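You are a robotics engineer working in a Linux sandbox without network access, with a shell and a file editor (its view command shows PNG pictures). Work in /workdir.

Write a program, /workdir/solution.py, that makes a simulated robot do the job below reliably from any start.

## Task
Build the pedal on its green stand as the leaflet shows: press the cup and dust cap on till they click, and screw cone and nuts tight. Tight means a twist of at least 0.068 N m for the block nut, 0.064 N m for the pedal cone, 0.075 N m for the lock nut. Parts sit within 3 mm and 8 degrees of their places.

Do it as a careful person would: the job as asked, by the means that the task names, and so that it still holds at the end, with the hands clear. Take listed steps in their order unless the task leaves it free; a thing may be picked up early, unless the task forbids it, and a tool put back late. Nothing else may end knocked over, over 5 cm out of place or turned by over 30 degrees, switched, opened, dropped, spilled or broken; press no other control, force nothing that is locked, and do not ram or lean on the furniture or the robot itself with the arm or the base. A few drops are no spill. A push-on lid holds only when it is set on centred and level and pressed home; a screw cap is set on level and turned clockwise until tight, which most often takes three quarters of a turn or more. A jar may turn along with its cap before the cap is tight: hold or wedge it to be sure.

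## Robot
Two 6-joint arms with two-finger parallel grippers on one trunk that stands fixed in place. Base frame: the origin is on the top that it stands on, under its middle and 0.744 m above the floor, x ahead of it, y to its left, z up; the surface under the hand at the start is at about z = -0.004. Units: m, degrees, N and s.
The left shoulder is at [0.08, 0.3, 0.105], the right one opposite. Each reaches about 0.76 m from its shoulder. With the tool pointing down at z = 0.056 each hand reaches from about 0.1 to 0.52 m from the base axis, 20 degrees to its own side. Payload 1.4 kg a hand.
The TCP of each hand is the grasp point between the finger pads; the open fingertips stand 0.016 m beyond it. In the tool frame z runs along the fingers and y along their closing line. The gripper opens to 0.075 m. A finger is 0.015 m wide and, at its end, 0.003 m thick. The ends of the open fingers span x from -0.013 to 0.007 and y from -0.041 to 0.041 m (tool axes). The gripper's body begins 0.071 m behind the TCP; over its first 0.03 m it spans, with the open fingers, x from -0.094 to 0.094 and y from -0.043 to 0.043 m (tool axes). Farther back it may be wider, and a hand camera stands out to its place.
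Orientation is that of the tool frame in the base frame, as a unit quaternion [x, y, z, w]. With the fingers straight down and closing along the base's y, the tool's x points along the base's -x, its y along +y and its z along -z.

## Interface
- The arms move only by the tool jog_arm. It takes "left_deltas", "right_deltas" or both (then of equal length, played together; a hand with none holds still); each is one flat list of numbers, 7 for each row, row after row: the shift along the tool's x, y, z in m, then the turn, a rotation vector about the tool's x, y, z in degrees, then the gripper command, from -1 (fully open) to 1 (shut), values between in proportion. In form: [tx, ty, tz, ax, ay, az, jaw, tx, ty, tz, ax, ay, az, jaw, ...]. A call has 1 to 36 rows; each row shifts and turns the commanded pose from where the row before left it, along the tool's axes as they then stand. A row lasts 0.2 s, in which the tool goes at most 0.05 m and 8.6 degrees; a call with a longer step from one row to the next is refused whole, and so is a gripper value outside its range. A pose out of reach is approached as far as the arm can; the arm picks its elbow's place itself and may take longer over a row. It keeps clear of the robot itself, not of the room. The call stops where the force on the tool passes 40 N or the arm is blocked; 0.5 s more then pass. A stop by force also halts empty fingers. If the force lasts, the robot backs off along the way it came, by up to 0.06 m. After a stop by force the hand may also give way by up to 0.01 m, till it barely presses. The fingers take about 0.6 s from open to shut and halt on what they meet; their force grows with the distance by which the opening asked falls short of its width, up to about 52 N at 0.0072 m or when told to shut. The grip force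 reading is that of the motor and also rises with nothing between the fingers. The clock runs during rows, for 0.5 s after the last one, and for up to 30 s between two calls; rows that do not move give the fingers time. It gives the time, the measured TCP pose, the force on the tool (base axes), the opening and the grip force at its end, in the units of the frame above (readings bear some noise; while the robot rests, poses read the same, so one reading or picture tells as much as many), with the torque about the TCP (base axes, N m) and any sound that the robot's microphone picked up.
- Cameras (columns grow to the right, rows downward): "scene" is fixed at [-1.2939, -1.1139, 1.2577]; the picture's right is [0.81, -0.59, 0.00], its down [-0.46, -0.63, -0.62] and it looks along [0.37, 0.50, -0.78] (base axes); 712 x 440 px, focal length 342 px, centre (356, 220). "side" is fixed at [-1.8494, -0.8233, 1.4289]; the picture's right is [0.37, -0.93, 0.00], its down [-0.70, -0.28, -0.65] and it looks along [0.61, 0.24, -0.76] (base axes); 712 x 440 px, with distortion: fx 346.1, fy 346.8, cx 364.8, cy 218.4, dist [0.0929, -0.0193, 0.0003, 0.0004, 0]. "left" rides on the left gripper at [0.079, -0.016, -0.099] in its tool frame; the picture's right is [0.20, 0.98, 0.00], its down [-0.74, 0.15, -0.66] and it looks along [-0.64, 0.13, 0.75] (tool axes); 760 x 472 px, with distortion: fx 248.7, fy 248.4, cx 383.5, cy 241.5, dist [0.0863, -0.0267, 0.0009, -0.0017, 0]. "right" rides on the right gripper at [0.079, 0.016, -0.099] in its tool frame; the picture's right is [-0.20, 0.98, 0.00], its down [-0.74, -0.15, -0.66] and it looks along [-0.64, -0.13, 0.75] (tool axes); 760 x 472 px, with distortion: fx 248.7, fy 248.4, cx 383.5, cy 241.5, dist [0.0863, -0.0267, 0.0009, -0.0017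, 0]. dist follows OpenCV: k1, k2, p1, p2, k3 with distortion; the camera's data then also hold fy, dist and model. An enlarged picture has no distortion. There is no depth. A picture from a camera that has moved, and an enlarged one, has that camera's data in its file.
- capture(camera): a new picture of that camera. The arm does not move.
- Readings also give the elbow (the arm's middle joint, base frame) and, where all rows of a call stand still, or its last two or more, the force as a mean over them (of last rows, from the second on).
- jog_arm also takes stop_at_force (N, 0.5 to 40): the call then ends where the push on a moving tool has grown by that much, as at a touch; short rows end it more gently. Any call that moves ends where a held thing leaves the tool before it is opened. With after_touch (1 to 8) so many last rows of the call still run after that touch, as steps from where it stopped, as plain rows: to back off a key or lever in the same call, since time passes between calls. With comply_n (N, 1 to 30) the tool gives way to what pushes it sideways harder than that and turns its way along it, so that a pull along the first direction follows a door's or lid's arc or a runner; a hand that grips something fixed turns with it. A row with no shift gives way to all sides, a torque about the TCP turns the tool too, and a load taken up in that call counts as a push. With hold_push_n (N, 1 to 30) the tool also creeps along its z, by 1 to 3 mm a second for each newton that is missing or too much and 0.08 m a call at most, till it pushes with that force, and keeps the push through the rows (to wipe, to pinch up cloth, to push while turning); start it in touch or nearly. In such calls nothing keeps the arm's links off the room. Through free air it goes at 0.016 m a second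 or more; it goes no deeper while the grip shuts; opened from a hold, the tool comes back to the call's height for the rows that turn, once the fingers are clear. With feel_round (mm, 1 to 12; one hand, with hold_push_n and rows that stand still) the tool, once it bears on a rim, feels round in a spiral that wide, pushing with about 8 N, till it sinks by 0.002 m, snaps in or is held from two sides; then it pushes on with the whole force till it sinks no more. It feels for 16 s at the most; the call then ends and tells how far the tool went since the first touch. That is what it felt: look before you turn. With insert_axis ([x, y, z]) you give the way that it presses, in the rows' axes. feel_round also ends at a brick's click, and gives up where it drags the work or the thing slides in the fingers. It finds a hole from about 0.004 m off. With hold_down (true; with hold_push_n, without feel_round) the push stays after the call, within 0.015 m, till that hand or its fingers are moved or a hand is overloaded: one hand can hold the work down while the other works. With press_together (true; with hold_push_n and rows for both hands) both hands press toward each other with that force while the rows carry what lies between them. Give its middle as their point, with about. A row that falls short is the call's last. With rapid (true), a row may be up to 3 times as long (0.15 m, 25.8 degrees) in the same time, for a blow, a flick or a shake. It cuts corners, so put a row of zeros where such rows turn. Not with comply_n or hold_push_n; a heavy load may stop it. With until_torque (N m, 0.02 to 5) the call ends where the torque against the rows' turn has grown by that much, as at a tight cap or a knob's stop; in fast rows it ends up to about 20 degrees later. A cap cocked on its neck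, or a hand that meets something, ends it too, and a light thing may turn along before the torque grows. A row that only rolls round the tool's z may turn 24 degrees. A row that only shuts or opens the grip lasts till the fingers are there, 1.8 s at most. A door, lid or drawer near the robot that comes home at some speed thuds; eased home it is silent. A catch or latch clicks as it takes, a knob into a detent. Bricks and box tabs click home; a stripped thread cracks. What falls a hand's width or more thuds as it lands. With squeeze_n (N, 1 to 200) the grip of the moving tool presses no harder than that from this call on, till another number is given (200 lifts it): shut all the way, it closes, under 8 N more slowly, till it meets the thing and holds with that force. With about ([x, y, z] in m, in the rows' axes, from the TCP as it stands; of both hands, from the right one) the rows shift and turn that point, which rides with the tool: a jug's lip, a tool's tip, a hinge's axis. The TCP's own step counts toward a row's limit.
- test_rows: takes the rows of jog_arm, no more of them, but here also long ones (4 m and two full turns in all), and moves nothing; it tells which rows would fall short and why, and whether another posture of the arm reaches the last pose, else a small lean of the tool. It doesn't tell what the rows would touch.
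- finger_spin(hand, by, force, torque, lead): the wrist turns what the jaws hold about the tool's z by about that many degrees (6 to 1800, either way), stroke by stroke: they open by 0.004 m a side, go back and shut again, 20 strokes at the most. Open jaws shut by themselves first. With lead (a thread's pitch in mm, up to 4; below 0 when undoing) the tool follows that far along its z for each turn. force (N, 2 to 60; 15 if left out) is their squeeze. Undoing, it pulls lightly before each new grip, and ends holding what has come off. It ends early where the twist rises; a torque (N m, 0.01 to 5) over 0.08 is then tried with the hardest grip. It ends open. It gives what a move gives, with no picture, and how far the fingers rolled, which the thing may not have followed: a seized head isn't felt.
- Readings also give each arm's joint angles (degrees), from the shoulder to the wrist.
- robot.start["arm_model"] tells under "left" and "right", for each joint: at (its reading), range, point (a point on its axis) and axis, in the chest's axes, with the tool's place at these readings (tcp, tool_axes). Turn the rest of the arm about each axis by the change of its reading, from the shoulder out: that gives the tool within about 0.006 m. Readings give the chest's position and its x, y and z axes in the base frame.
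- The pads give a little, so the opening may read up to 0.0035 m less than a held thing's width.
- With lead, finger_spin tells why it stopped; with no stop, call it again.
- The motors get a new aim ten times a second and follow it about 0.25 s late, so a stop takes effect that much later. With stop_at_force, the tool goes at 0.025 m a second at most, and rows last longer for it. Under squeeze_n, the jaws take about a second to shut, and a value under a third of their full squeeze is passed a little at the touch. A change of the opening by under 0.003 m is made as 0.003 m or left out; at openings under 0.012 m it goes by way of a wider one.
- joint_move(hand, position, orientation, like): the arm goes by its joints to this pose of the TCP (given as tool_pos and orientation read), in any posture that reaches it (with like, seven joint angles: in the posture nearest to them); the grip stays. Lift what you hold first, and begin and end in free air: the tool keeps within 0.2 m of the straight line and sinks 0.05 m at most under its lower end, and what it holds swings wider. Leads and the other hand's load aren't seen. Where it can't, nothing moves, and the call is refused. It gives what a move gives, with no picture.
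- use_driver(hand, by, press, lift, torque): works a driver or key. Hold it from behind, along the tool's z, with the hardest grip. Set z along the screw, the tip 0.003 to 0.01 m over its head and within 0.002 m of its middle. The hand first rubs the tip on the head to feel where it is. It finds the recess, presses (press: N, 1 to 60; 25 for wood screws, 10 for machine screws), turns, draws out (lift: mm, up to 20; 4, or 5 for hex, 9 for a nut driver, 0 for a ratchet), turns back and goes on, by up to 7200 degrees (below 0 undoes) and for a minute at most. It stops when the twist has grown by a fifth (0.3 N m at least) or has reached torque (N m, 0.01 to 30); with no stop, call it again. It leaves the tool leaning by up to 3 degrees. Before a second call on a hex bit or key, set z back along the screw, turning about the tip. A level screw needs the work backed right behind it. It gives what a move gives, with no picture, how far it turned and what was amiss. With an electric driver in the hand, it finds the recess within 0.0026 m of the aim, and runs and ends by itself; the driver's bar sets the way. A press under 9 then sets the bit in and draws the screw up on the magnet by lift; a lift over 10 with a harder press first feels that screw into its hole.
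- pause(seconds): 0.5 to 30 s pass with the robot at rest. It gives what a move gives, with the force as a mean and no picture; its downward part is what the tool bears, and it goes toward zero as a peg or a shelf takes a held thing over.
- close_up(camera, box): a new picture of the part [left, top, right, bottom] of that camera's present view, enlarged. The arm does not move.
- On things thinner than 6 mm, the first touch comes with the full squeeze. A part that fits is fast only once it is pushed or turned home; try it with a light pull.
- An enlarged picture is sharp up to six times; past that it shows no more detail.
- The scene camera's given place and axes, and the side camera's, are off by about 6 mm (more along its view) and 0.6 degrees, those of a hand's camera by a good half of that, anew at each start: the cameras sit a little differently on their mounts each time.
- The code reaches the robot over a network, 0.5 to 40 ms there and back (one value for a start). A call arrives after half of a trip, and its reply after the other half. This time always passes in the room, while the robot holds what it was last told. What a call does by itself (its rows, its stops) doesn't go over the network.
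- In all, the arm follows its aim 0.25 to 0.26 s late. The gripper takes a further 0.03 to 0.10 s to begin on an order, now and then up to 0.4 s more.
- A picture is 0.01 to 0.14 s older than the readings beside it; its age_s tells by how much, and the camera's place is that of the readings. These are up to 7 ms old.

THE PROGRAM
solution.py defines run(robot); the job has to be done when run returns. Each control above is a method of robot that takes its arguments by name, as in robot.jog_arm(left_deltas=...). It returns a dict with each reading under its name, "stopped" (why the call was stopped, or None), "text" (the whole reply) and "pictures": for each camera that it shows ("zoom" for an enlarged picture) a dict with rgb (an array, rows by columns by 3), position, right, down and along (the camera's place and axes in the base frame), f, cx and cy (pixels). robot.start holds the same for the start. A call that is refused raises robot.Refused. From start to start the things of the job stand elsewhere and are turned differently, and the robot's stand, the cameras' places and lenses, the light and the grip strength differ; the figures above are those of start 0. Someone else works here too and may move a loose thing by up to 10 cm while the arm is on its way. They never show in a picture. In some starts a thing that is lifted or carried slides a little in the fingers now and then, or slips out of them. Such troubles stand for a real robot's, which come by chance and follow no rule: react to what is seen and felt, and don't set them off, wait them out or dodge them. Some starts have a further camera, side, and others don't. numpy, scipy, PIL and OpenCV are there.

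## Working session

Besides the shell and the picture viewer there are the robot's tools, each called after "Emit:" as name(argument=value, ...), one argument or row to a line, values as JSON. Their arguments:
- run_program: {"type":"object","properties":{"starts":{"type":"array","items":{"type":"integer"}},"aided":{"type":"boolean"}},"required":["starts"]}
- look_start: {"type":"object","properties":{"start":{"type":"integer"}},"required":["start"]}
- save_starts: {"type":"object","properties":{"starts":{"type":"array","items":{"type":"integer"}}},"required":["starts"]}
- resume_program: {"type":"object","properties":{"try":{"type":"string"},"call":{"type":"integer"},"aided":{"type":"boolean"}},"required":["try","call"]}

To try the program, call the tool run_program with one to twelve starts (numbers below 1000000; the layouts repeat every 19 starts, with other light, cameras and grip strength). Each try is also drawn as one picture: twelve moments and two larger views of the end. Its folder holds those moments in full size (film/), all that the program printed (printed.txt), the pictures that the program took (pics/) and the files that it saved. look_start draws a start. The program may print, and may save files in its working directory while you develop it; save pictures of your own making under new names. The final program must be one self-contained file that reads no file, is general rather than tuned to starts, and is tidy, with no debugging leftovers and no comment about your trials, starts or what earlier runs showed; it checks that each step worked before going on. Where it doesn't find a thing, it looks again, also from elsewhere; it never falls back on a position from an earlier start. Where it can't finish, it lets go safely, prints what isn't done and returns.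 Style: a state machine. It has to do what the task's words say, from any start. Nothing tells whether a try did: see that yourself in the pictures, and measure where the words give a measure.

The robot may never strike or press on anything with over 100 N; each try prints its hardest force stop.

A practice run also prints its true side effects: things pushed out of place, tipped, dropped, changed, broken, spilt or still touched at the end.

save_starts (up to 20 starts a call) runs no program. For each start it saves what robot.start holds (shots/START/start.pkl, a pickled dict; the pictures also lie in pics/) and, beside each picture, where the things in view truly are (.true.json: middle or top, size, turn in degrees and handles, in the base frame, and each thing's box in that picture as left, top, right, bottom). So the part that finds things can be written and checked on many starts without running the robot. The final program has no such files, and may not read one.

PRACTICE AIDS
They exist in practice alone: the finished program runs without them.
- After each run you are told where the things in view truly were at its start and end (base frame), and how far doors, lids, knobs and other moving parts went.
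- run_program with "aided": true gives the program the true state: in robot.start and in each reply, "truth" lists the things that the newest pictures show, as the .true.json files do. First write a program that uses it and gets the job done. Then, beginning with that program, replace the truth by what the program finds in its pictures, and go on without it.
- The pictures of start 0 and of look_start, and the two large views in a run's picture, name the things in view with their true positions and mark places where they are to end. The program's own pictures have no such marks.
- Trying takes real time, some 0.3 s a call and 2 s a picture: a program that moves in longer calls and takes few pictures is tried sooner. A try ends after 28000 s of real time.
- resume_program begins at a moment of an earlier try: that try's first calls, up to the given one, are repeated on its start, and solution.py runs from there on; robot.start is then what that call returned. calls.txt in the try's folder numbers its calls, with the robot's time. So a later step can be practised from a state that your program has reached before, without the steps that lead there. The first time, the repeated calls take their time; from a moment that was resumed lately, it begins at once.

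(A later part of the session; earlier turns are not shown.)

```bash
cd /workdir; grep -n "SIX_FLATS" src/*.py | head -20; grep -n "OVERPASS\|3 \* MM" src/l_fix.py src/j_plan.py; cat dev/e47.py
```

```text
src/c_kit.py:170:ALL_ROUND, FOUR_FLATS, SIX_FLATS = range(0, 360, 15), range(0, 360, 90), range(30, 360, 60)
src/c_kit.py:183:           [Band(10, SIX_FLATS, -1, 8), Band(10, SIX_FLATS, 1, 6, cost=0.5)], 0.7)
src/c_kit.py:191:            6, False, (0, 180, 103), [Band(14, SIX_FLATS, 3.2, None), Band(17, ALL_ROUND, None, 5, cost=0.5)], 0.6)
src/c_kit.py:195:                [Band(12, SIX_FLATS, 0.5, 6), Band(12, SIX_FLATS, 1.5, 5, cost=0.5)], 0.62)
src/c_kit.py:231:         Step(NUT, -26, (148,), 143, 138, (-240, -70, 6), "screw", Band(10, SIX_FLATS, -1, None), 139.4, 0.068),
src/c_kit.py:232:         Step(NUT, 26, (148,), 143, 138, (-240, -20, 6), "screw", Band(10, SIX_FLATS, -1, None), 139.4, 0.068),
src/c_kit.py:235:         Step(CONE, 0, (165,), 150.6, 144.7, (230, 50, 5), "screw", Band(14, SIX_FLATS, 3.5, None), 148, 0.064),
src/c_kit.py:237:         Step(LOCK_NUT, 0, (165,), 162, 156.5, (170, -40, 6), "screw", Band(12, SIX_FLATS, -1, None), 158.2, 0.075),
src/l_fix.py:12:    OVERPASS = 3 * MM
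src/l_fix.py:19:    def look_at(self, arm, part, doubt=0.3 * MM):
src/l_fix.py:52:        stations = itertools.product(azimuths, [self.OVERPASS]) if free else itertools.product(azimuths[1:-1], [lift])
src/l_fix.py:111:            self.swing(descent, part, start, end, self.OVERPASS)
src/j_plan.py:273:        spots = spots[[index for index in np.argsort(cost) if room[index] > 3 * MM]]
src/j_plan.py:340:                angles = arm.reach(grip.hand(shifted(step.held_at(part.frame[2, 3], azimuth), 3 * MM * EZ)))
from ed import *
sub('l_fix','''    def screw(self, part):
        """Runs a nut down, and tightens it until the twist has twice exceeded the idle one by more than is asked."""
        descent, span = self.planner.turning(part)
        if descent is None:
            raise Impasse(f"no arm can turn the {part.kind.name}")
        arm, step, high, low = descent.arm, part.step, descent.yaw + span / 2, descent.yaw - span / 2
''','''    def straddle(self, part):
        """Brings open fingers to a nut and tries their swing. Gives the descent, and the swing's ends as azimuths."""
        descent, span = self.planner.turning(part)
        if descent is None:
            raise Impasse(f"no arm can turn the {part.kind.name}")
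        arm, high, low = descent.arm, descent.yaw + span / 2, descent.yaw - span / 2
''')
sub('l_fix','''            self.gauge.teach(arm)
        idle, heights,''','''            self.gauge.teach(arm)
        return descent, high, low

    def screw(self, part):
        """Runs a nut down, and tightens it until the twist has twice exceeded the idle one by more than is asked."""
        descent, high, low = self.straddle(part)
        arm, step, span = descent.arm, part.step, high - low
        idle, heights,''')
sub('l_fix','''    def straighten(self, block):
''','''    def slacken(self, part):
        """Turns a tight nut back by a third of a turn or more."""
        descent, high, low = self.straddle(part)
        for _ in np.arange(0, 120 * DEG, high - low):
            self.swing(descent, part, high, low, 1 * MM)
            self.look_at(descent.arm, part)
            self.stroke(descent, part, (low, high), self.FIRM_GRIPS[1] / descent.grip.width, push=self.STEADYING)
        self.swing(descent, part, high, descent.yaw, 1 * MM)
        descent.arm.back_out()

    def straighten(self, block):
''')
sub('l_fix','(400, 900), (0.42, 0.52))','(400, 900), self.FIRM_GRIPS)')
sub('l_fix','''    STEADYING = 9.0''','''    FIRM_GRIPS = 0.42, 0.52  # the least and the most squeeze on a nut that is nearly tight, times its width
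    STEADYING = 9.0''')
cut('n_job','    def fix(self):','    def next_step(self):','''    def fix(self):
        getattr(self.fixer, self.step.fixing)(self.part)
        self.slackened = False
        self.cell.follow_stand()
        return State.STRAIGHTEN if self.step.kind is NUT else State.NEXT_STEP

    def crooked_block(self, nut):
        """The tread block under a nut, if it shows askew."""
        block = next(part for part in self.cell.parts if part.kind is BLOCK and part.step.x == nut.step.x)
        seen = any(self.fixer.look_at(self.handler.look_down(nut), block) for _ in range(3))
        return block if seen and not self.handler.sits_well(block) else None

    def straighten(self):
        """Squares any tread block that has crept round while a nut was turned. Two tight nuts would clamp it."""
        nuts = [part for part in self.cell.parts if part.kind is NUT and part.step]
        block = next(filter(None, map(self.crooked_block, nuts)), None)
        self.crooked = block is not None
        if not self.crooked or self.reseatings >= self.MOST_SQUARINGS:
            return State.FIX if self.slackened else State.NEXT_STEP
        self.reseatings += 1
        if len(nuts) > 1:
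            self.slackened = True
            self.fixer.slacken(self.part)
            self.cell.follow_stand()
        self.fixer.straighten(block)
        self.cell.follow_stand()
        return State.STRAIGHTEN

''')
sub('n_job','''    MOST_GRIPS = 9  # of one part
''','''    MOST_GRIPS = 9  # of one part
    MOST_SQUARINGS = 4
''')
sub('n_job','self.calibrated = False\n','self.calibrated = self.crooked = self.slackened = False\n')
sub('n_job','''        print("Not done: " + ", ".join(step.kind.name for step in self.steps) if self.steps else "The pedal is built.")
''','''        left = ["squaring a tread block"] * self.crooked + [step.kind.name for step in self.steps]
        print("Not done: " + ", ".join(left) if left else "The pedal is built.")
''')
```

```bash
cd /workdir; cat src/l_fix.py; cat src/n_job.py
```

```text
from k_skill import *


# ---------------------------------------------------------------- screwing and pressing

class Fixer:
    """Screws nuts tight in strokes about their axis, and presses parts home."""
    AT_NUT = np.diag([0.5, 0.5, 1, 0.01, 0.01, 0.01])
    IDLE_TWIST = 0.11  # what the joints' friction adds to the reading, until that has been measured
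    SPARE_TWIST = 0.05
    PITCH = 1 * MM
    OVERPASS = 3 * MM
    FIRM_GRIPS = 0.42, 0.52  # the least and the most squeeze on a nut that is nearly tight, times its width
    STEADYING = 9.0  # the push that keeps the stand from turning along with a nut

    def __init__(self, cell, gauge, planner):
        self.cell, self.gauge, self.planner = cell, gauge, planner

    def look_at(self, arm, part, doubt=0.3 * MM):
        """Measures the hand against the pedal, and a part's height and turn on it. Tells whether the part shows."""
        part.frame = part.step.frame(part.frame[2, 3], heading(part.frame[:3, 0]))
        part.doubt = spread(np.array([0.1 * MM, 0.1 * MM, doubt]), np.array([0.3, 0.3, 6]) * DEG)
        return bool(self.gauge.measure(part, [arm], part.kind.spins(10 * DEG)))

    def height_of(self, arm, part, doubt):
        for size in (1, 3):
            if self.look_at(arm, part, size * doubt):
                return part.frame[2, 3]
            self.gauge.loosen(arm, 1)
        raise Setback(f"the {part.kind.name} does not show on the pedal")

    def come_down(self, descent, part, swing=0.0):
        """Brings the open fingers down to just over a part on the pedal."""
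        arm, hand = descent.arm, descent.hand
        self.cell.make_room(descent, swing)
        arm.set_opening(descent.opening + 6 * MM)
        self.cell.enter(descent)
        for rise in (arm.hand[2, 3] - hand[2, 3] - 4 * MM, 8 * MM):
            self.look_at(arm, part)
            while rise > 12 * MM and not arm.line(arm.hand, shifted(hand, rise * EZ), arm.angles, 6 * MM):
                rise -= 4 * MM
            arm.glide(shifted(hand, rise * EZ), 6 * MM)
            arm.settle(shifted(hand, rise * EZ), apply(hand, PAD), AT_PART, 1.5 * MM)
        self.look_at(arm, part)
        self.gauge.teach(arm)
        arm.set_opening(descent.opening)

    def swing(self, descent, part, start, end, lift, free=True, push=0.0):
        """Takes the hand round a part's axis from one azimuth to another; free fingers keep higher on their way."""
        arm, path = descent.arm, [descent.arm.angles]
        azimuths = np.linspace(start, end, int(abs(end - start) / (7.5 * DEG)) + 2)
        stations = itertools.product(azimuths, [self.OVERPASS]) if free else itertools.product(azimuths[1:-1], [lift])
        for azimuth, rise in (*stations, (end, lift)):
            hand = descent.grip.hand(part.step.held_at(part.frame[2, 3], azimuth))
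            path.append(arm.reach(shifted(hand, rise * EZ), path[-1]))
            if path[-1] is None:
                raise Setback(f"the {arm.side} arm cannot swing round the {part.kind.name}")
        arm.drive(path[1:], free, push)

    def twist(self, arm, enough):
        """The torque with which the arm turns clockwise, its own friction included; read again if it is enough."""
        readings = [arm.reply[arm.side + "_ft_torque"][2]]
        while np.mean(readings) > enough and len(readings) < 3:
            arm.rest()
            readings.append(arm.reply[arm.side + "_ft_torque"][2])
        return np.mean(readings)

    def seize(self, descent, part, azimuth, squeeze):
        """Closes the fingers on a part, higher up if they meet the wider thing under it. Gives how much higher."""
        arm, lift = descent.arm, 0.0
        for _ in range(3):
            hand = shifted(descent.grip.hand(part.step.held_at(part.frame[2, 3], azimuth)), lift * EZ)
            arm.settle(hand, apply(hand, PAD), self.AT_NUT, 0.9 * MM, 3)
            arm.set_opening(0, squeeze_n=squeeze)
            trace("  shut", round(azimuth / DEG), arm.width, arm.reply[arm.side + "_grip_force"], "LIFTED" if lift else "")  # DEV
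            if self.spans(descent):
                return lift
            if arm.width > descent.grip.width:
                lift += 1 * MM
            arm.let_go(descent.opening)
            arm.glide(shifted(hand, 1.5 * MM * EZ))
            self.look_at(arm, part)
        raise Setback(f"the fingers are not on the {part.kind.name}")

    def spans(self, descent):
        """Whether the shut fingers stand as wide as the part is, across its flats or its corners."""
        return 0.8 < descent.arm.width / descent.grip.width < 1.16

    def stroke(self, descent, part, azimuths, squeeze, enough=np.inf, push=0.0):
        """Grips a part and turns it through the azimuths until the twist is enough. Gives the twist at each stop."""
        arm, lift, twists = descent.arm, self.seize(descent, part, azimuths[0], squeeze), []
        for start, end in itertools.pairwise(azimuths):
            self.swing(descent, part, start, end, lift - 0.5 * MM, free=False, push=push)
            twists.append(self.twist(arm, enough))
            trace("  turned", round(end / DEG), arm.width, arm.reply[arm.side + "_grip_force"], twists[-1])  # DEV
            trace("    load", np.array(arm.reply[arm.side + "_wrist_force"]), (arm.aim - arm.angles) / DEG, "slack", arm.slack / np.repeat([MM, DEG], 3), "enough %.3f" % enough, "pad", apply(arm.hand, PAD) / MM)  # DEV
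            if twists[-1] > enough or not self.spans(descent):
                break
        arm.let_go(descent.opening)
        return twists

    def straddle(self, part):
        """Brings open fingers to a nut and tries their swing. Gives the descent, and the swing's ends as azimuths."""
        descent, span = self.planner.turning(part)
        if descent is None:
            raise Impasse(f"no arm can turn the {part.kind.name}")
        arm, high, low = descent.arm, descent.yaw + span / 2, descent.yaw - span / 2
        trace("  turning", arm.side, "lean", np.arccos(-descent.grip.frame[2, 2]) / DEG, high / DEG, span / DEG)  # DEV
        self.come_down(descent, part, span / 2)
        for start, end in itertools.pairwise((descent.yaw, low, high)):
            self.swing(descent, part, start, end, self.OVERPASS)
            self.look_at(arm, part)
            self.gauge.teach(arm)
        return descent, high, low

    def screw(self, part):
        """Runs a nut down, and tightens it until the twist has twice exceeded the idle one by more than is asked."""
        descent, high, low = self.straddle(part)
        arm, step, span = descent.arm, part.step, high - low
        idle, heights, proofs, stalls = [self.IDLE_TWIST] * 3, [np.inf] * 2, 0, 0
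        while proofs < 2 and stalls * span < 1200 * DEG:
            heights.append(self.height_of(arm, part, 0.4 * MM))
            stalled = min(heights[:-2]) - heights[-1] < 0.7 * self.PITCH * span / (2 * np.pi)
            near, start = stalled or proofs or heights[-1] < (step.seat + 0.8) * MM, high
            square = high - 25 * DEG + wrap(heading(part.frame[:3, 0]) - high + 55 * DEG, 60 * DEG)
            if near and low + 20 * DEG < square < high - 8 * DEG:
                start = square
                self.swing(descent, part, high, start, 1 * MM)
                self.look_at(arm, part)
            azimuths = np.linspace(start, low, round((start - low) / (20 * DEG)) + 1 if near or len(idle) < 8 else 2)
            enough = np.median(idle) + step.torque + self.SPARE_TWIST
            squeeze = np.interp(stalls * span / DEG, (400, 900), self.FIRM_GRIPS) / descent.grip.width if near else 12
            steadied = near and (stalls * span > 150 * DEG or self.cell.setbacks > 0)
            twists = self.stroke(descent, part, azimuths, squeeze, enough, self.STEADYING if steadied else 0.0)
            proofs, stalls, idle = proofs + (twists[-1] > enough), stalls + stalled, idle + ([] if near else twists)
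            part.frame = shifted(part.frame, -EZ * self.PITCH * span / (2 * np.pi) * (not near))
            self.swing(descent, part, azimuths[len(twists)], high if proofs < 2 else descent.yaw, 1 * MM)
        arm.back_out()
        if proofs < 2 or heights[-1] > (step.seat + 2) * MM:
            raise Setback(f"the {part.kind.name} does not get tight on its seat")

    def slacken(self, part):
        """Turns a tight nut back by a third of a turn or more."""
        descent, high, low = self.straddle(part)
        for _ in np.arange(0, 120 * DEG, high - low):
            self.swing(descent, part, high, low, 1 * MM)
            self.look_at(descent.arm, part)
            self.stroke(descent, part, (low, high), self.FIRM_GRIPS[1] / descent.grip.width, push=self.STEADYING)
        self.swing(descent, part, high, descent.yaw, 1 * MM)
        descent.arm.back_out()

    def straighten(self, block):
        """Turns a tread block on its rod until it is square to the pedal."""
        descent = self.planner.holding(block)
        if descent is None:
            raise Impasse("no arm can turn the tread block")
        self.come_down(descent, block)
        askew = descent.yaw + wrap(heading(block.frame[:3, 0]), np.pi / 2)
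        self.swing(descent, block, descent.yaw, askew, 1 * MM)
        self.stroke(descent, block, (askew, descent.yaw), block.kind.squeeze)
        descent.arm.back_out()

    def press(self, part):
        """Pushes a part straight down, harder and harder, until it clicks."""
        descent = self.planner.holding(part)
        if descent is None:
            raise Impasse(f"no arm can press the {part.kind.name}")
        arm = descent.arm
        trace("  pressing", arm.side, "lean", np.arccos(-descent.grip.frame[2, 2]) / DEG, descent.yaw / DEG)  # DEV
        self.come_down(descent, part)
        for attempt, rise in enumerate(np.array([2, 0, 1, 2]) * MM):
            hand = descent.grip.hand(part.step.frame(part.frame[2, 3] + rise, descent.yaw))
            arm.settle(hand, apply(hand, PAD), AT_PART, 0.7 * MM)
            self.gauge.measure(part, [arm])
            if attempt:
                arm.set_opening(0, squeeze_n=30)
                if abs(arm.width - descent.grip.width + 1.5 * MM) < 2 * MM:
                    break
                arm.let_go(descent.opening)
        else:
            raise Setback(f"the fingers are not on the {part.kind.name}")
        angles, (hand, jacobian) = arm.angles, arm.real.jacobian(arm.angles)
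        tip = apply(hand, TIP_CORNERS[1])
        give = -(lever(tip - hand[:3, 3]) @ jacobian)[2] / arm.STIFFNESS
        self.cell.hush()
        for force in range(4, 53, 4):
            stopped = arm.command([angles + give * (force - k) for k in (2, 0, 0)])
            moved = apply(arm.real.forward(arm.angles), TIP_CORNERS[1]) - tip
            trace("  push", force, moved / MM, arm.reply[arm.side + "_wrist_force"], arm.width, stopped)  # DEV
            if stopped or self.cell.heard(*CLICKS) or norm(moved[:2]) > 7 * MM or moved[2] < -(12 + 0.4 * force) * MM:
                break
        arm.command(np.linspace(arm.aim, angles, 5)[1:])
        arm.let_go(descent.opening)
        arm.back_out()
        if not self.cell.heard(*CLICKS) and abs(self.height_of(arm, part, 2 * MM) - part.step.seat * MM) > 0.7 * MM:
            raise Setback(f"the {part.kind.name} has not gone home")
from m_search import *


# ---------------------------------------------------------------- the state machine

class State(enum.Enum):
    SET_UP = enum.auto()
    DECIDE = enum.auto()
    FIND = enum.auto()
    PICK = enum.auto()
    PUT_ON = enum.auto()
    REGRIP = enum.auto()
    CHECK = enum.auto()
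    FIX = enum.auto()
    STRAIGHTEN = enum.auto()
    NEXT_STEP = enum.auto()
    RECOVER = enum.auto()
    FINISH = enum.auto()
    DONE = enum.auto()


class Job:
    """Works through the leaflet. Each state is the method of its name: it gives the next state or raises a Setback."""
    PATIENCE = 14  # setbacks in one step
    MOST_GRIPS = 9  # of one part
    MOST_SQUARINGS = 4

    def __init__(self, robot):
        self.troubles = Setback, robot.Refused, ValueError, cv2.error
        self.cell = Cell(robot)
        self.planner, gauge = Planner(self.cell), Gauge(self.cell)
        self.handler, self.fixer = Handler(self.cell, gauge), Fixer(self.cell, gauge, self.planner)
        self.finder = Finder(self.cell)
        self.steps = list(STEPS)
        self.part = None
        self.calibrated = self.crooked = self.slackened = False
        self.grips = self.reseatings = 0

    def run(self):
        state = State.SET_UP
        state = getattr(self, "first", state)  # DEV
        while state is not State.DONE:
            try:
                watch(self, state)  # DEV
                state = getattr(self, state.name.lower())()
            except self.troubles as trouble:
                watch(self, state, trouble)  # DEV
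                print(f"{state.name}: {trouble}")
                self.cell.setbacks += 1
                self.planner.daring |= isinstance(trouble, Impasse)
                state = State.RECOVER if self.cell.setbacks < self.PATIENCE else State.FINISH

    @property
    def step(self):
        return self.steps[0]

    def set_up(self):
        for arm in self.cell.arms:
            if not self.cell.raise_arm(arm):
                print(f"The {arm.side} arm is caught on something.")
                return State.FINISH
        self.cell.find_board()
        for arm in self.cell.arms:
            self.cell.calibrate(arm)
            self.cell.park(arm)
        self.calibrated, self.cell.setbacks = True, 0
        return State.DECIDE

    def candidates(self):
        return [part for part in self.cell.parts
                if part.kind is self.step.kind and part.step in (None, self.step) and part.frame is not None]

    def decide(self):
        self.part = next((part for part in self.candidates() if part.holder or part.step), None)
        if self.part:
            return State.PUT_ON if self.part.holder else State.CHECK
        return State.FIND if self.finder.missing(self.step.kind) else State.PICK

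    def find(self):
        for part in self.finder.missing():
            if part.kind is self.step.kind and part.last_seen is not None \
                    and norm(part.last_seen[:2] - self.step.frame()[:2, 3]) < 12 * MM:
                part.build_in(self.step, min(part.last_seen[2], self.step.mouths[0] * MM), 0)
                if self.handler.locate_built(part):
                    return State.DECIDE
                part.lose()
        self.finder.search([self.cell.peg(step)[:3, 3] if part.last_seen is None else part.last_seen
                            for step, part in zip(STEPS, self.cell.parts) if part.frame is None])
        if self.finder.missing(self.step.kind):
            self.cell.setbacks += self.PATIENCE // 2 - 1
            raise Setback(f"the {self.step.kind.name} is nowhere to be seen")
        return State.PICK

    def pick(self):
        parts = [self.part] if self.part else self.candidates()
        for part in parts:
            self.cell.ground(part)
        self.part, descent = self.planner.fetching(parts, self.planner.building(parts[0], self.step))
        if descent is None:
            for part in parts:
                if not part.step:
                    part.lose()
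            raise Impasse(f"no arm can take the {self.step.kind.name}")
        self.handler.pick(self.part, descent)
        self.grips += 1
        return State.PUT_ON

    def put_on(self):
        descent = self.planner.delivering(self.part, self.step)
        if descent is None:
            return State.REGRIP if self.grips < self.MOST_GRIPS else State.FINISH
        self.cell.hush()
        self.handler.put_on(self.part, self.step, descent)
        return State.CHECK

    def regrip(self):
        part, arm, held = self.part, self.part.holder, grip_of(self.part)
        building = self.planner.building(part, self.step)
        meeting = self.planner.handing(arm, part, held, building) if self.cell.setbacks % 4 < 3 else None
        descent = None
        if not meeting:
            descent = self.planner.setting_down(arm, part, held, building) or self.planner.setting_down(arm, part, held)
        if not (meeting or descent):  # the other hand may hold it anyhow, to hand it back in a better grip
            anyhow = [(arm.twin, grip) for grip in grips(part.kind.bands, Planner.LEANS + Planner.ODD_LEANS)]
            meeting, descent = self.planner.handing(arm, part, held, anyhow), self.planner.putting_away(part)
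        if not (meeting or descent):
            raise Impasse(f"the {part.kind.name} cannot be regripped")
        self.grips += 1
        if meeting:
            self.handler.hand_over(part, *meeting)
            return State.PUT_ON
        self.handler.set_down(part, descent)
        self.planner.daring = False
        return State.PICK

    def check(self):
        part = self.part
        if self.handler.locate_built(part):
            if not self.handler.sits_well(part) and self.reseatings < 2:
                self.reseatings += 1
                return State.PICK
        elif part.kind is not CAGE or self.cell.heard("thud"):  # the cup may well hide the cage
            part.lose()
            raise Setback(f"the {part.kind.name} is not on the pedal")
        return State.FIX if self.step.fixing else State.NEXT_STEP

    def fix(self):
        getattr(self.fixer, self.step.fixing)(self.part)
        self.slackened = False
        self.cell.follow_stand()
        return State.STRAIGHTEN if self.step.kind is NUT else State.NEXT_STEP

    def crooked_block(self, nut):
        """The tread block under a nut, if it shows askew."""
        block = next(part for part in self.cell.parts if part.kind is BLOCK and part.step.x == nut.step.x)
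        seen = any(self.fixer.look_at(self.handler.look_down(nut), block) for _ in range(3))
        return block if seen and not self.handler.sits_well(block) else None

    def straighten(self):
        """Squares any tread block that has crept round while a nut was turned. Two tight nuts would clamp it."""
        nuts = [part for part in self.cell.parts if part.kind is NUT and part.step]
        block = next(filter(None, map(self.crooked_block, nuts)), None)
        self.crooked = block is not None
        if not self.crooked or self.reseatings >= self.MOST_SQUARINGS:
            return State.FIX if self.slackened else State.NEXT_STEP
        self.reseatings += 1
        if len(nuts) > 1:
            self.slackened = True
            self.fixer.slacken(self.part)
            self.cell.follow_stand()
        self.fixer.straighten(block)
        self.cell.follow_stand()
        return State.STRAIGHTEN

    def next_step(self):
        step = self.steps.pop(0)
        self.part.frame = step.frame(yaw=0 if step.kind is PLATE else heading(self.part.frame[:3, 0]))
        self.cell.setbacks = self.grips = self.reseatings = 0
        self.planner.daring = False
        print(f"The {step.kind.name} is in place.")
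        return State.DECIDE if self.steps else State.FINISH

    def free(self, arm):
        """Takes stock of what an arm holds, opens it if that is nothing, and backs it out of any tight place."""
        arm.rest()
        if arm.part and not arm.holds(arm.part.band.width * MM):
            arm.part.lose()
        if not arm.part and arm.opening < arm.width + 2 * MM:
            arm.let_go(min(arm.width + 8 * MM, arm.WIDEST))
        arm.back_out()

    def recover(self):
        if not self.calibrated:
            return State.SET_UP
        for arm in sorted(self.cell.arms, key=lambda arm: arm.part is not None):
            self.free(arm)
        if self.cell.setbacks % 3 == 2 or self.part and self.part.step is self.step and self.step.fixing:
            self.cell.follow_stand()
        return State.DECIDE

    def put_away(self, arm):
        descent = arm.part and self.planner.putting_away(arm.part)
        if descent:
            self.handler.set_down(arm.part, descent)

    def finish(self):
        actions = (self.free, self.put_away, self.free, self.cell.park) if self.calibrated else ()
        for action, arm in itertools.product(actions, self.cell.arms):
            try:
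                action(arm)
            except self.troubles as trouble:
                print(f"FINISH: {trouble}")
        left = ["squaring a tread block"] * self.crooked + [step.kind.name for step in self.steps]
        print("Not done: " + ", ".join(left) if left else "The pedal is built.")
        return State.DONE


def run(robot):
    Job(robot).run()
def watch(*a): pass  # DEV
```

```bash
cd /workdir; sed -n 110,245p src/c_kit.py; sed -n 300,370p src/j_plan.py
```

```text
@dataclass(frozen=True)
class Band:
    """A place on a part where fingers can close. Sizes in mm, angles in degrees."""
    width: float
    turns: Sequence  # the turns about the part's axis at which they can
    lowest: float  # how far down the fingertips reach when they come from above
    highest: float  # and how far up when they come from below
    x: float = 0.0
    cost: float = 0.0  # how much less sure the hold is


@dataclass(frozen=True, eq=False)
class Kind:
    """A kind of part. Its frame lies in the middle of its underside as it is built in."""
    name: str
    shape: Shape
    folds: int  # how many turns about its axis look alike; 0 if all do
    reversible: bool
    rests: Sequence  # the tilts of its axis at which it can lie, in degrees
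    bands: Sequence
    clarity: float  # the share of its edges that a picture of it usually shows
    squeeze: float = 18.0
    last_resorts: Sequence = ()  # further bands, for a part that lies at the very end of an arm's reach

    @property
    def height(self):
        return self.shape.box[1][2]

    @property
    def thin(self):
        return self.height < 5 * MM

    @property
    def keyed(self):
        """Whether its turn about its axis matters on the pedal."""
        return self.folds in (2, 4)

    @property
    def swivels(self):
        """Whether it turns between the pads at the least touch."""
        return self.thin and not self.keyed

    def spins(self, spacing):
        """Turns about its axis, about spacing apart, that make it look different."""
        count = round(2 * np.pi / self.folds / spacing) if self.folds else 1
        return [pose(axes=rotation(EZ * 2 * np.pi * (k - count // 2) / max(count * self.folds, 1)))
                for k in range(count)]

    def attitudes(self, tilt, spacing):
        """Its frames at one tilt for all headings, with its middle over the origin and its lowest point at z = 0."""
        tilted = pose(axes=rotation(EY * tilt * DEG))
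        if tilt % 180 == 0:
            frames = [spin @ tilted for spin in self.spins(spacing)]
        else:
            frames = [pose(axes=rotation(EZ * yaw)) @ tilted @ roll for roll in self.spins(45 * DEG)[::-1]
                      for yaw in np.arange(0, np.pi * (2 - self.reversible), spacing)]
        middle, corners = self.shape.middle, self.shape.corners
        return [shifted(frame, -np.r_[apply(frame, middle)[:2], apply(frame, corners)[:, 2].min()]) for frame in frames]


ALL_ROUND, FOUR_FLATS, SIX_FLATS = range(0, 360, 15), range(0, 360, 90), range(30, 360, 60)
BARREL = Kind("barrel", Shape(1).lathe([(8.73, 0), (8.73, 80)]).ring(6.63, 0).ring(6.63, 80),
              0, True, (0, 90), [Band(17.5, ALL_ROUND, 55, 25)], 0.68, 30)
BLOCK = Kind("tread block", block_shape(), 4, True, (0, 90),
             [Band(23, FOUR_FLATS, 55, 25), Band(23, FOUR_FLATS, 68, 12, cost=0.5), Band(23, FOUR_FLATS, 60, 20, -5, 1),
              Band(27.6, range(45, 360, 90), 55, 25, cost=2)], 0.78, 35,
             [Band(width, range(turn, 360, 90), 69, None, 8, 3)
              for turn, width in ((0, 23), (15, 25), (28, 26), (62, 26), (75, 25))])
PLATE = Kind("end plate", plate_shape(), 2, True, (0,),
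             [Band(18.4, (0, 180), -under, 2.5 + under, x, cost)
              for under, cost in ((5, 0), (-0.2, 3)) for x in (-21, 21)], 0.7,
             last_resorts=[Band(28, (turn, turn + 180), -5, 7.5, cost=1) for turn in (-28, -14, 14, 28)])
NUT = Kind("block nut", nut_shape(10, 6.9, 2.76), 6, True, (0, 90),
           [Band(10, SIX_FLATS, -1, 8), Band(10, SIX_FLATS, 1, 6, cost=0.5)], 0.7)
CUP = Kind("cup", Shape(0.8).lathe([(6.4, 0), (6.4, 6), (13, 6), (13, 8)]).tube(9.77, 11.1, 8, 14).ring(4.9, 0),
           0, False, (0, 180, 42, 108),
           [Band(22.2, ALL_ROUND, 10, None), Band(26, ALL_ROUND, None, 13, cost=0.5)], 0.58)
CAGE = Kind("ball cage", cage_shape(), 11, True, (0,),
            [Band(17.6, ALL_ROUND, -3.5, 7.5), Band(17.6, ALL_ROUND, 0.4, 3.6, cost=0.5)], 0.54)
CONE = Kind("cone",
            Shape(0.6).prism(hexagon(14), 2.6, 9.4).lathe([(5.5, 0), (8.55, 2.6)]).ring(4.23, 9.4).ring(4.23, 0),
            6, False, (0, 180, 103), [Band(14, SIX_FLATS, 3.2, None), Band(17, ALL_ROUND, None, 5, cost=0.5)], 0.6)
WASHER = Kind("washer", Shape(0.5).lathe([(8, 0.2), (8, 1.35)]).ring(4.22, 0.2).ring(4.22, 1.35),
              0, True, (0,), [Band(16, ALL_ROUND, -5, 6.5), Band(16, ALL_ROUND, 0.1, 1.5, cost=0.5)], 0.56)
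LOCK_NUT = Kind("lock nut", nut_shape(12, 6.5, 4.18), 6, True, (0, 90),
                [Band(12, SIX_FLATS, 0.5, 6), Band(12, SIX_FLATS, 1.5, 5, cost=0.5)], 0.62)
CAP = Kind("dust cap", Shape(0.8).lathe([(13, 0), (13, 22), (10.65, 26)], smooth=(1,)).ring(11.9, 0),
           0, False, (0, 180, 90), [Band(26, ALL_ROUND, 8, 14)], 0.6, 25)


@dataclass(frozen=True, eq=False)
class Step:
    """One step of the leaflet. Lengths in mm."""
    kind: Kind
    x: float  # which of the two rods and the spindle takes the part
    mouths: tuple  # the heights at which it has to find its way over or into something
    rest: float  # the height to which it slides
    seat: float  # the height at which it ends
    peg: tuple  # where the board has a peg for it
    fixing: str = None
    hold: Band = None  # where the fingers screw, press or straighten it
    floor: float = 0.0  # and how low their tips may come for that
    torque: float = 0.0

    @property
    def pegged(self):
        """Whether the part is kept on its peg, rather than left about."""
        return self.kind not in (BLOCK, CUP, CAP)

    def frame(self, height=None, yaw=0.0):
        return pose((self.x * MM, 0, self.seat * MM if height is None else height), rotation(EZ * yaw))

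    def held_at(self, height, yaw):
        """The frame for the fingers to go by when the part is at this height."""
        return self.frame(max(height, (self.floor - self.hold.lowest) * MM), yaw)


STEPS = [Step(BARREL, 0, (165,), 55.5, 55.5, (-115, 50, 0)),
         Step(BLOCK, -26, (148,), 55.5, 55.5, (-235, 50, 0), hold=Band(23, FOUR_FLATS, 71, None)),
         Step(BLOCK, 26, (148,), 55.5, 55.5, (-175, 50, 0), hold=Band(23, FOUR_FLATS, 71, None)),
         Step(PLATE, 0, (165, 148), 135.5, 135.5, (-150, -45, 9)),
         Step(NUT, -26, (148,), 143, 138, (-240, -70, 6), "screw", Band(10, SIX_FLATS, -1, None), 139.4, 0.068),
         Step(NUT, 26, (148,), 143, 138, (-240, -20, 6), "screw", Band(10, SIX_FLATS, -1, None), 139.4, 0.068),
         Step(CUP, 0, (165,), 134, 132, (110, 50, 4), "press", Band(22.2, ALL_ROUND, 10.4, None)),
         Step(CAGE, 0, (165,), 141, 141, (170, 50, 8)),
         Step(CONE, 0, (165,), 150.6, 144.7, (230, 50, 5), "screw", Band(14, SIX_FLATS, 3.5, None), 148, 0.064),
         Step(WASHER, 0, (165,), 154.6, 154.6, (110, -40, 9)),
         Step(LOCK_NUT, 0, (165,), 162, 156.5, (170, -40, 6), "screw", Band(12, SIX_FLATS, -1, None), 158.2, 0.075),
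         Step(CAP, 0, (165, 146), 142.4, 140.2, (230, -40, 0), "press", Band(0, ALL_ROUND, 27, None))]


@dataclass(eq=False)
class Part:
    """A part, with its pose on the board or, while an arm holds it, in that hand."""
    kind: Kind
    frame: np.ndarray = None
            leans, skews = range(-178, 181, 2), (0, -7, 7, -15, 15, -30, 30)
        taken = {self.picking(arm, part, grip, part.frame, skew * DEG): part for part in parts for arm in self.cell.arms
                 for grip in grips(bands, leans) for skew in (skews if abs(part.frame[2, 2]) < 0.5 else [0])}
        pickings = sorted(filter(None, taken), key=lambda descent: descent.cost - 0.7 * descent.grip.cost)
        for sequel, descent in itertools.product((self.handing, self.setting_down), pickings[:8]):
            if sequel(descent.arm, taken[descent], descent.grip, building):
                return taken[descent], descent
        return taken[cheapest(taken)], cheapest(taken)

    # screwing and pressing

    def stack(self, step):
        """The parts that the fingertips come close to, by design, while they fix a part."""
        return [part for part in self.cell.parts if part.step and (part.step.x == step.x or part.kind is PLATE)]

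    def fixing(self, arm, part, grip, azimuth):
        """The way down to a part on the pedal for open fingers that lean toward azimuth."""
        place = part.step.held_at(part.frame[2, 3], azimuth)
        rise = 180 * MM - apply(grip.hand(place), TIP_CORNERS)[:, 2].min()
        return self.descent(arm, grip, place, around(grip), (rise, rise), self.stack(part.step))

    def holding(self, part):
        """The best descent for a grip on a part that is on the pedal."""
        def work_out(grip, place):
            return self.fixing(arm, part, grip, heading(place[:3, 0]))

        hold, found = part.step.hold, []
        for arm, lean in itertools.product(self.cell.arms, np.array([12, 20, 28, 36, 45]) * DEG):
            options = [(grip_at(hold, hold.lowest * MM, lean, 2 * lean), part.step.frame(part.frame[2, 3], turn * DEG))
                       for turn in hold.turns]
            found.append(self.easiest(arm, options, work_out))
        return cheapest(found)

    def turning(self, part):
        """The best (descent to a nut, angle through which the hand can swing, half of it to either side)."""
        step, choices = part.step, []
        flanks = apply(step.frame(), np.array([(0, 3.5, 5), (0, -3.5, 5)]) * MM)
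        for arm, lean in itertools.product(self.cell.arms, np.array([14, 21, 28, 32, 36, 45]) * DEG):
            grip, arc = grip_at(step.hold, step.hold.lowest * MM, lean), []
            for azimuth in heading(-arm.foot) + np.arange(-90, 91, 5) * DEG:
                angles = arm.reach(grip.hand(shifted(step.held_at(part.frame[2, 3], azimuth), 3 * MM * EZ)))
                lowest, crowding = grip.hand(step.held_at(0, azimuth)), None
                if arm.real.margin(angles) > self.MARGIN:
                    crowding = self.crowding(arm, angles, lowest, around(grip), self.stack(step))
                if crowding is None:
                    arc = []
                    continue
                arc.append((azimuth, crowding + 0.3 * self.strain(arm, angles) + 1.5 * stretch(angles)))
                shown = not SPINDLE.hides(flanks, (lowest @ arm.mount)[:3, 3], 0).any()
                for first in range(len(arc) - 5 if shown or not step.x else 0):
                    span, worst = azimuth - arc[first][0], max(cost for _, cost in arc[first:])
                    choices.append((worst + 3 / span + lean, arm, grip, azimuth, span))
        for _, arm, grip, azimuth, span in sorted(choices, key=lambda choice: choice[0]):
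            descent = self.fixing(arm, part, grip, azimuth - span / 2)
            if descent:
                return descent, span
        return None, 0.0
```

```bash
cd /workdir; sed -n 1,140p src/j_plan.py; wc -l dev/sim.py; ls dev bak; ls -d tries/* runs/* 2>/dev/null | tail -30
```

```text
from i_gauge import *


# ---------------------------------------------------------------- choosing grips

@dataclass(eq=False)
class Grip:
    """A way to hold a part: its pose in the hand, and the band by which it is held."""
    frame: np.ndarray
    band: Band
    cost: float = 0.0

    @property
    def width(self):
        return self.band.width * MM

    def moved(self, by):
        return Grip(self.frame @ by, self.band, self.cost)

    def hand(self, place):
        return place @ inverse(self.frame)


@dataclass(eq=False)
class Descent:
    """A straight approach to a part's place, from the motor angles above to those below; way points back along it."""
    arm: Arm
    grip: Grip
    place: np.ndarray
    opening: float
    above: np.ndarray
    below: np.ndarray
    cost: float
    way: np.ndarray
    skew: float = 0.0  # how far the closing fingers are to swing a lying part round

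    @property
    def yaw(self):
        return heading(self.place[:3, 0])

    @property
    def hand(self):
        return self.grip.hand(self.place)

    def hand_at(self, part):
        """The hand's pose for the part where it is now. It does not follow a round part's turn about its axis."""
        place = skewed(part, part.place, self.skew)
        hand, axis = self.grip.hand(place), place[:3, 2] * (self.grip.band.turns == ALL_ROUND)
        return turned(hand, axis * (difference(self.hand, hand)[3:] @ axis), place[:3, 3])


def cheapest(choices):
    return min(filter(None, choices), key=lambda choice: choice.cost, default=None)


def grip_at(band, edge, lean, cost=0.0):
    """The grip whose fingertips reach to the height edge of a part, and lean by that angle from its axis."""
    axes = hand_axes(0, lean)
    reach = (TIP_CORNERS - PAD) @ axes[2]
    height = edge - (reach.min() if abs(lean) <= np.pi / 2 else reach.max())
    return Grip(inverse(pose((band.x * MM, 0, height) - axes @ PAD, axes)), band, cost)


def grips(bands, leans):
    for band, lean in itertools.product(bands, leans):
        edge, best = (band.lowest, 35) if abs(lean) <= 90 else (band.highest, -155)
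        if edge is not None:
            grip = grip_at(band, edge * MM, lean * DEG, band.cost + abs(wrap((lean - best) * DEG)))
            yield grip.moved(pose(axes=rotation(-EZ * band.turns[0] * DEG)))


def grip_of(part):
    return Grip(part.frame, part.band)


def around(grip):
    """The opening at which the fingers pass around a part's corners."""
    return 1.1 * grip.width + 6.5 * MM


def skewed(part, place, skew):
    return turned(place, EZ * skew, apply(place, part.shape.middle))


def variants(kind, grip):
    """The grips that hold a part just as this one does, for all that can be told."""
    turned_ones = [grip.moved(pose(axes=rotation(EZ * (grip.band.turns[0] - turn) * DEG))) for turn in grip.band.turns]
    return turned_ones + [each.moved(turned_over(kind)) for each in turned_ones if kind.reversible]


def parting_way(hand, other):
    """The way by which a hand leaves another one without sweeping its fingers sideways through what both hold."""
    way = other[:3, 2] - hand[:3, 2]
    return unit(way - hand[:3, 1] * (way @ hand[:3, 1]))


def upright_grip(kind, grip):
    """The same grip with a reversible part counted as standing the way up that suits the hand."""
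    return grip.moved(turned_over(kind)) if kind.reversible and grip.frame[:3, 2] @ (0.5, 0, 1) > 0 else grip


def stretch(angles):
    """The cost of a nearly straight elbow, with which an arm is inexact and has no reach to spare."""
    return np.interp(angles[2] / DEG, (0, 32, 48, 57), (5, 1.2, 0.16, 0))


class Planner:
    """Finds grips, and poses for them, that the arms reach with room to spare."""
    MARGIN = 4.5 * DEG
    HOVER = 22 * MM
    LEANS = (35, 27, 42, 18, 50, 60, 70, 80, 90, 8, -5, -20)
    ODD_LEANS = (-35, -50, -65, -80, -100, -115, -125, -135, -150, -165, 180, 165, 150, 135, 125, 115, 105)
    MEETING_RANGE = (0, -40, 45, -60, 35, -105), (100, 50, 150, 75, 145, 105)

    def __init__(self, cell):
        self.cell = cell
        self.postures = cell.random.uniform(*self.MEETING_RANGE, (15000, 6)) * DEG
        self.daring = False  # whether plans may use up most of that room

    def strain(self, arm, angles):
        """How awkward a posture is; after a setback also how far it is out of favour, by chance."""
        near_limit = max(0.0, 1 - arm.real.margin(angles) / (12 * DEG))
        whim = 0.15 * min(self.cell.setbacks, 3) * self.cell.random.random()
        return near_limit + stretch(angles) + 0.25 * (angles[4] - np.pi / 2) ** 2 + 0.15 * angles[5] ** 2 + whim

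    def crowding(self, arm, angles, hand, opening, without=()):
        """How close a posture comes to things, or None if it is too close."""
        camera, least = (CAMERA_CASE, 2.5) if self.daring else (CAMERA_ROOM, 8)
        bodies, links = arm.hand_bodies(hand, opening, camera), arm.link_bodies(angles)
        floor, furniture, small = self.cell.floor, self.cell.furniture, self.cell.small_things(without)
        return tightness((bodies[:2], floor, 0, 1), (bodies[:2], small, 0.8, 5), (bodies[:2], furniture, least / 2, 12),
                         (bodies[2:], floor + small + self.cell.plinths, least, 20), (bodies, links[:1], 15, 30),
                         (bodies[2:] + links, furniture, least + 4, 30), (links[1:], floor + small, least + 4, 25),
                         (bodies + links[1:], arm.twin.link_bodies(arm.PARKED)[:1], 30, 70))

    def descent(self, arm, grip, place, opening, rises, without=(), way=EZ):
        """The way to a place from the farthest of rises (least, most) that the arm can make."""
        hand = grip.hand(place)
        angles = below = arm.reach(hand)
        cost = 0.0
153 dev/sim.py
bak:
solution_036.py
solution_039.py
solution_043.py
solution_045.py
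src_010
src_018
src_019
src_021a
src_024
src_027
src_028b
src_029
src_032
src_034
src_039
src_043
src_045

dev:
an2.pkl
b21.py
b22.py
b23.py
build.py
bundle.py
by.py
camv.py
ck.py
cl.py
common.py
dr.py
e45.py
e47.py
ed.py
en.py
exp20.py
exp25.py
fake.py
far.py
fl.py
fv.py
fv2.py
fx
go
lg
log.txt
mont.py
my.py
ns.py
old
ov.py
pat.py
pc.py
pe.py
plans.py
pm.py
pr1.py
q1.py
q2.py
q3.py
q4.py
q5.py
q6.py
q7.py
rec.py
replay.py
rf.py
rs.py
sc
scores.py
short.py
show.py
sim.py
st
standfits.pkl
t1.pkl
t1.py
t10.py
t11.py
t2.py
t20.py
t236.py
t3.py
t4.py
t8.py
t9.py
top.py
tp.py
tp2.py
tp3.py
tp4.py
tp5.py
tq.py
tr.py
ts.py
tt.py
tw1.py
tw2.py
why.py
why2.py
wq.py
wrap.py
runs/044_start255
runs/044_start257
runs/044_start258
runs/044_start259
runs/044_start261
runs/046_start255
runs/046_start261
runs/046_start262
runs/046_start263
runs/046_start265
runs/046_start266
runs/046_start267
runs/046_start268
runs/046_start270
runs/046_start271
runs/046_start272
runs/046_start273
runs/sim11
runs/sim14
runs/sim15
runs/sim18
runs/sim2
runs/sim204
runs/sim209
runs/sim217
runs/sim261
runs/sim5
runs/sim6
runs/sim66
runs/sim8
```

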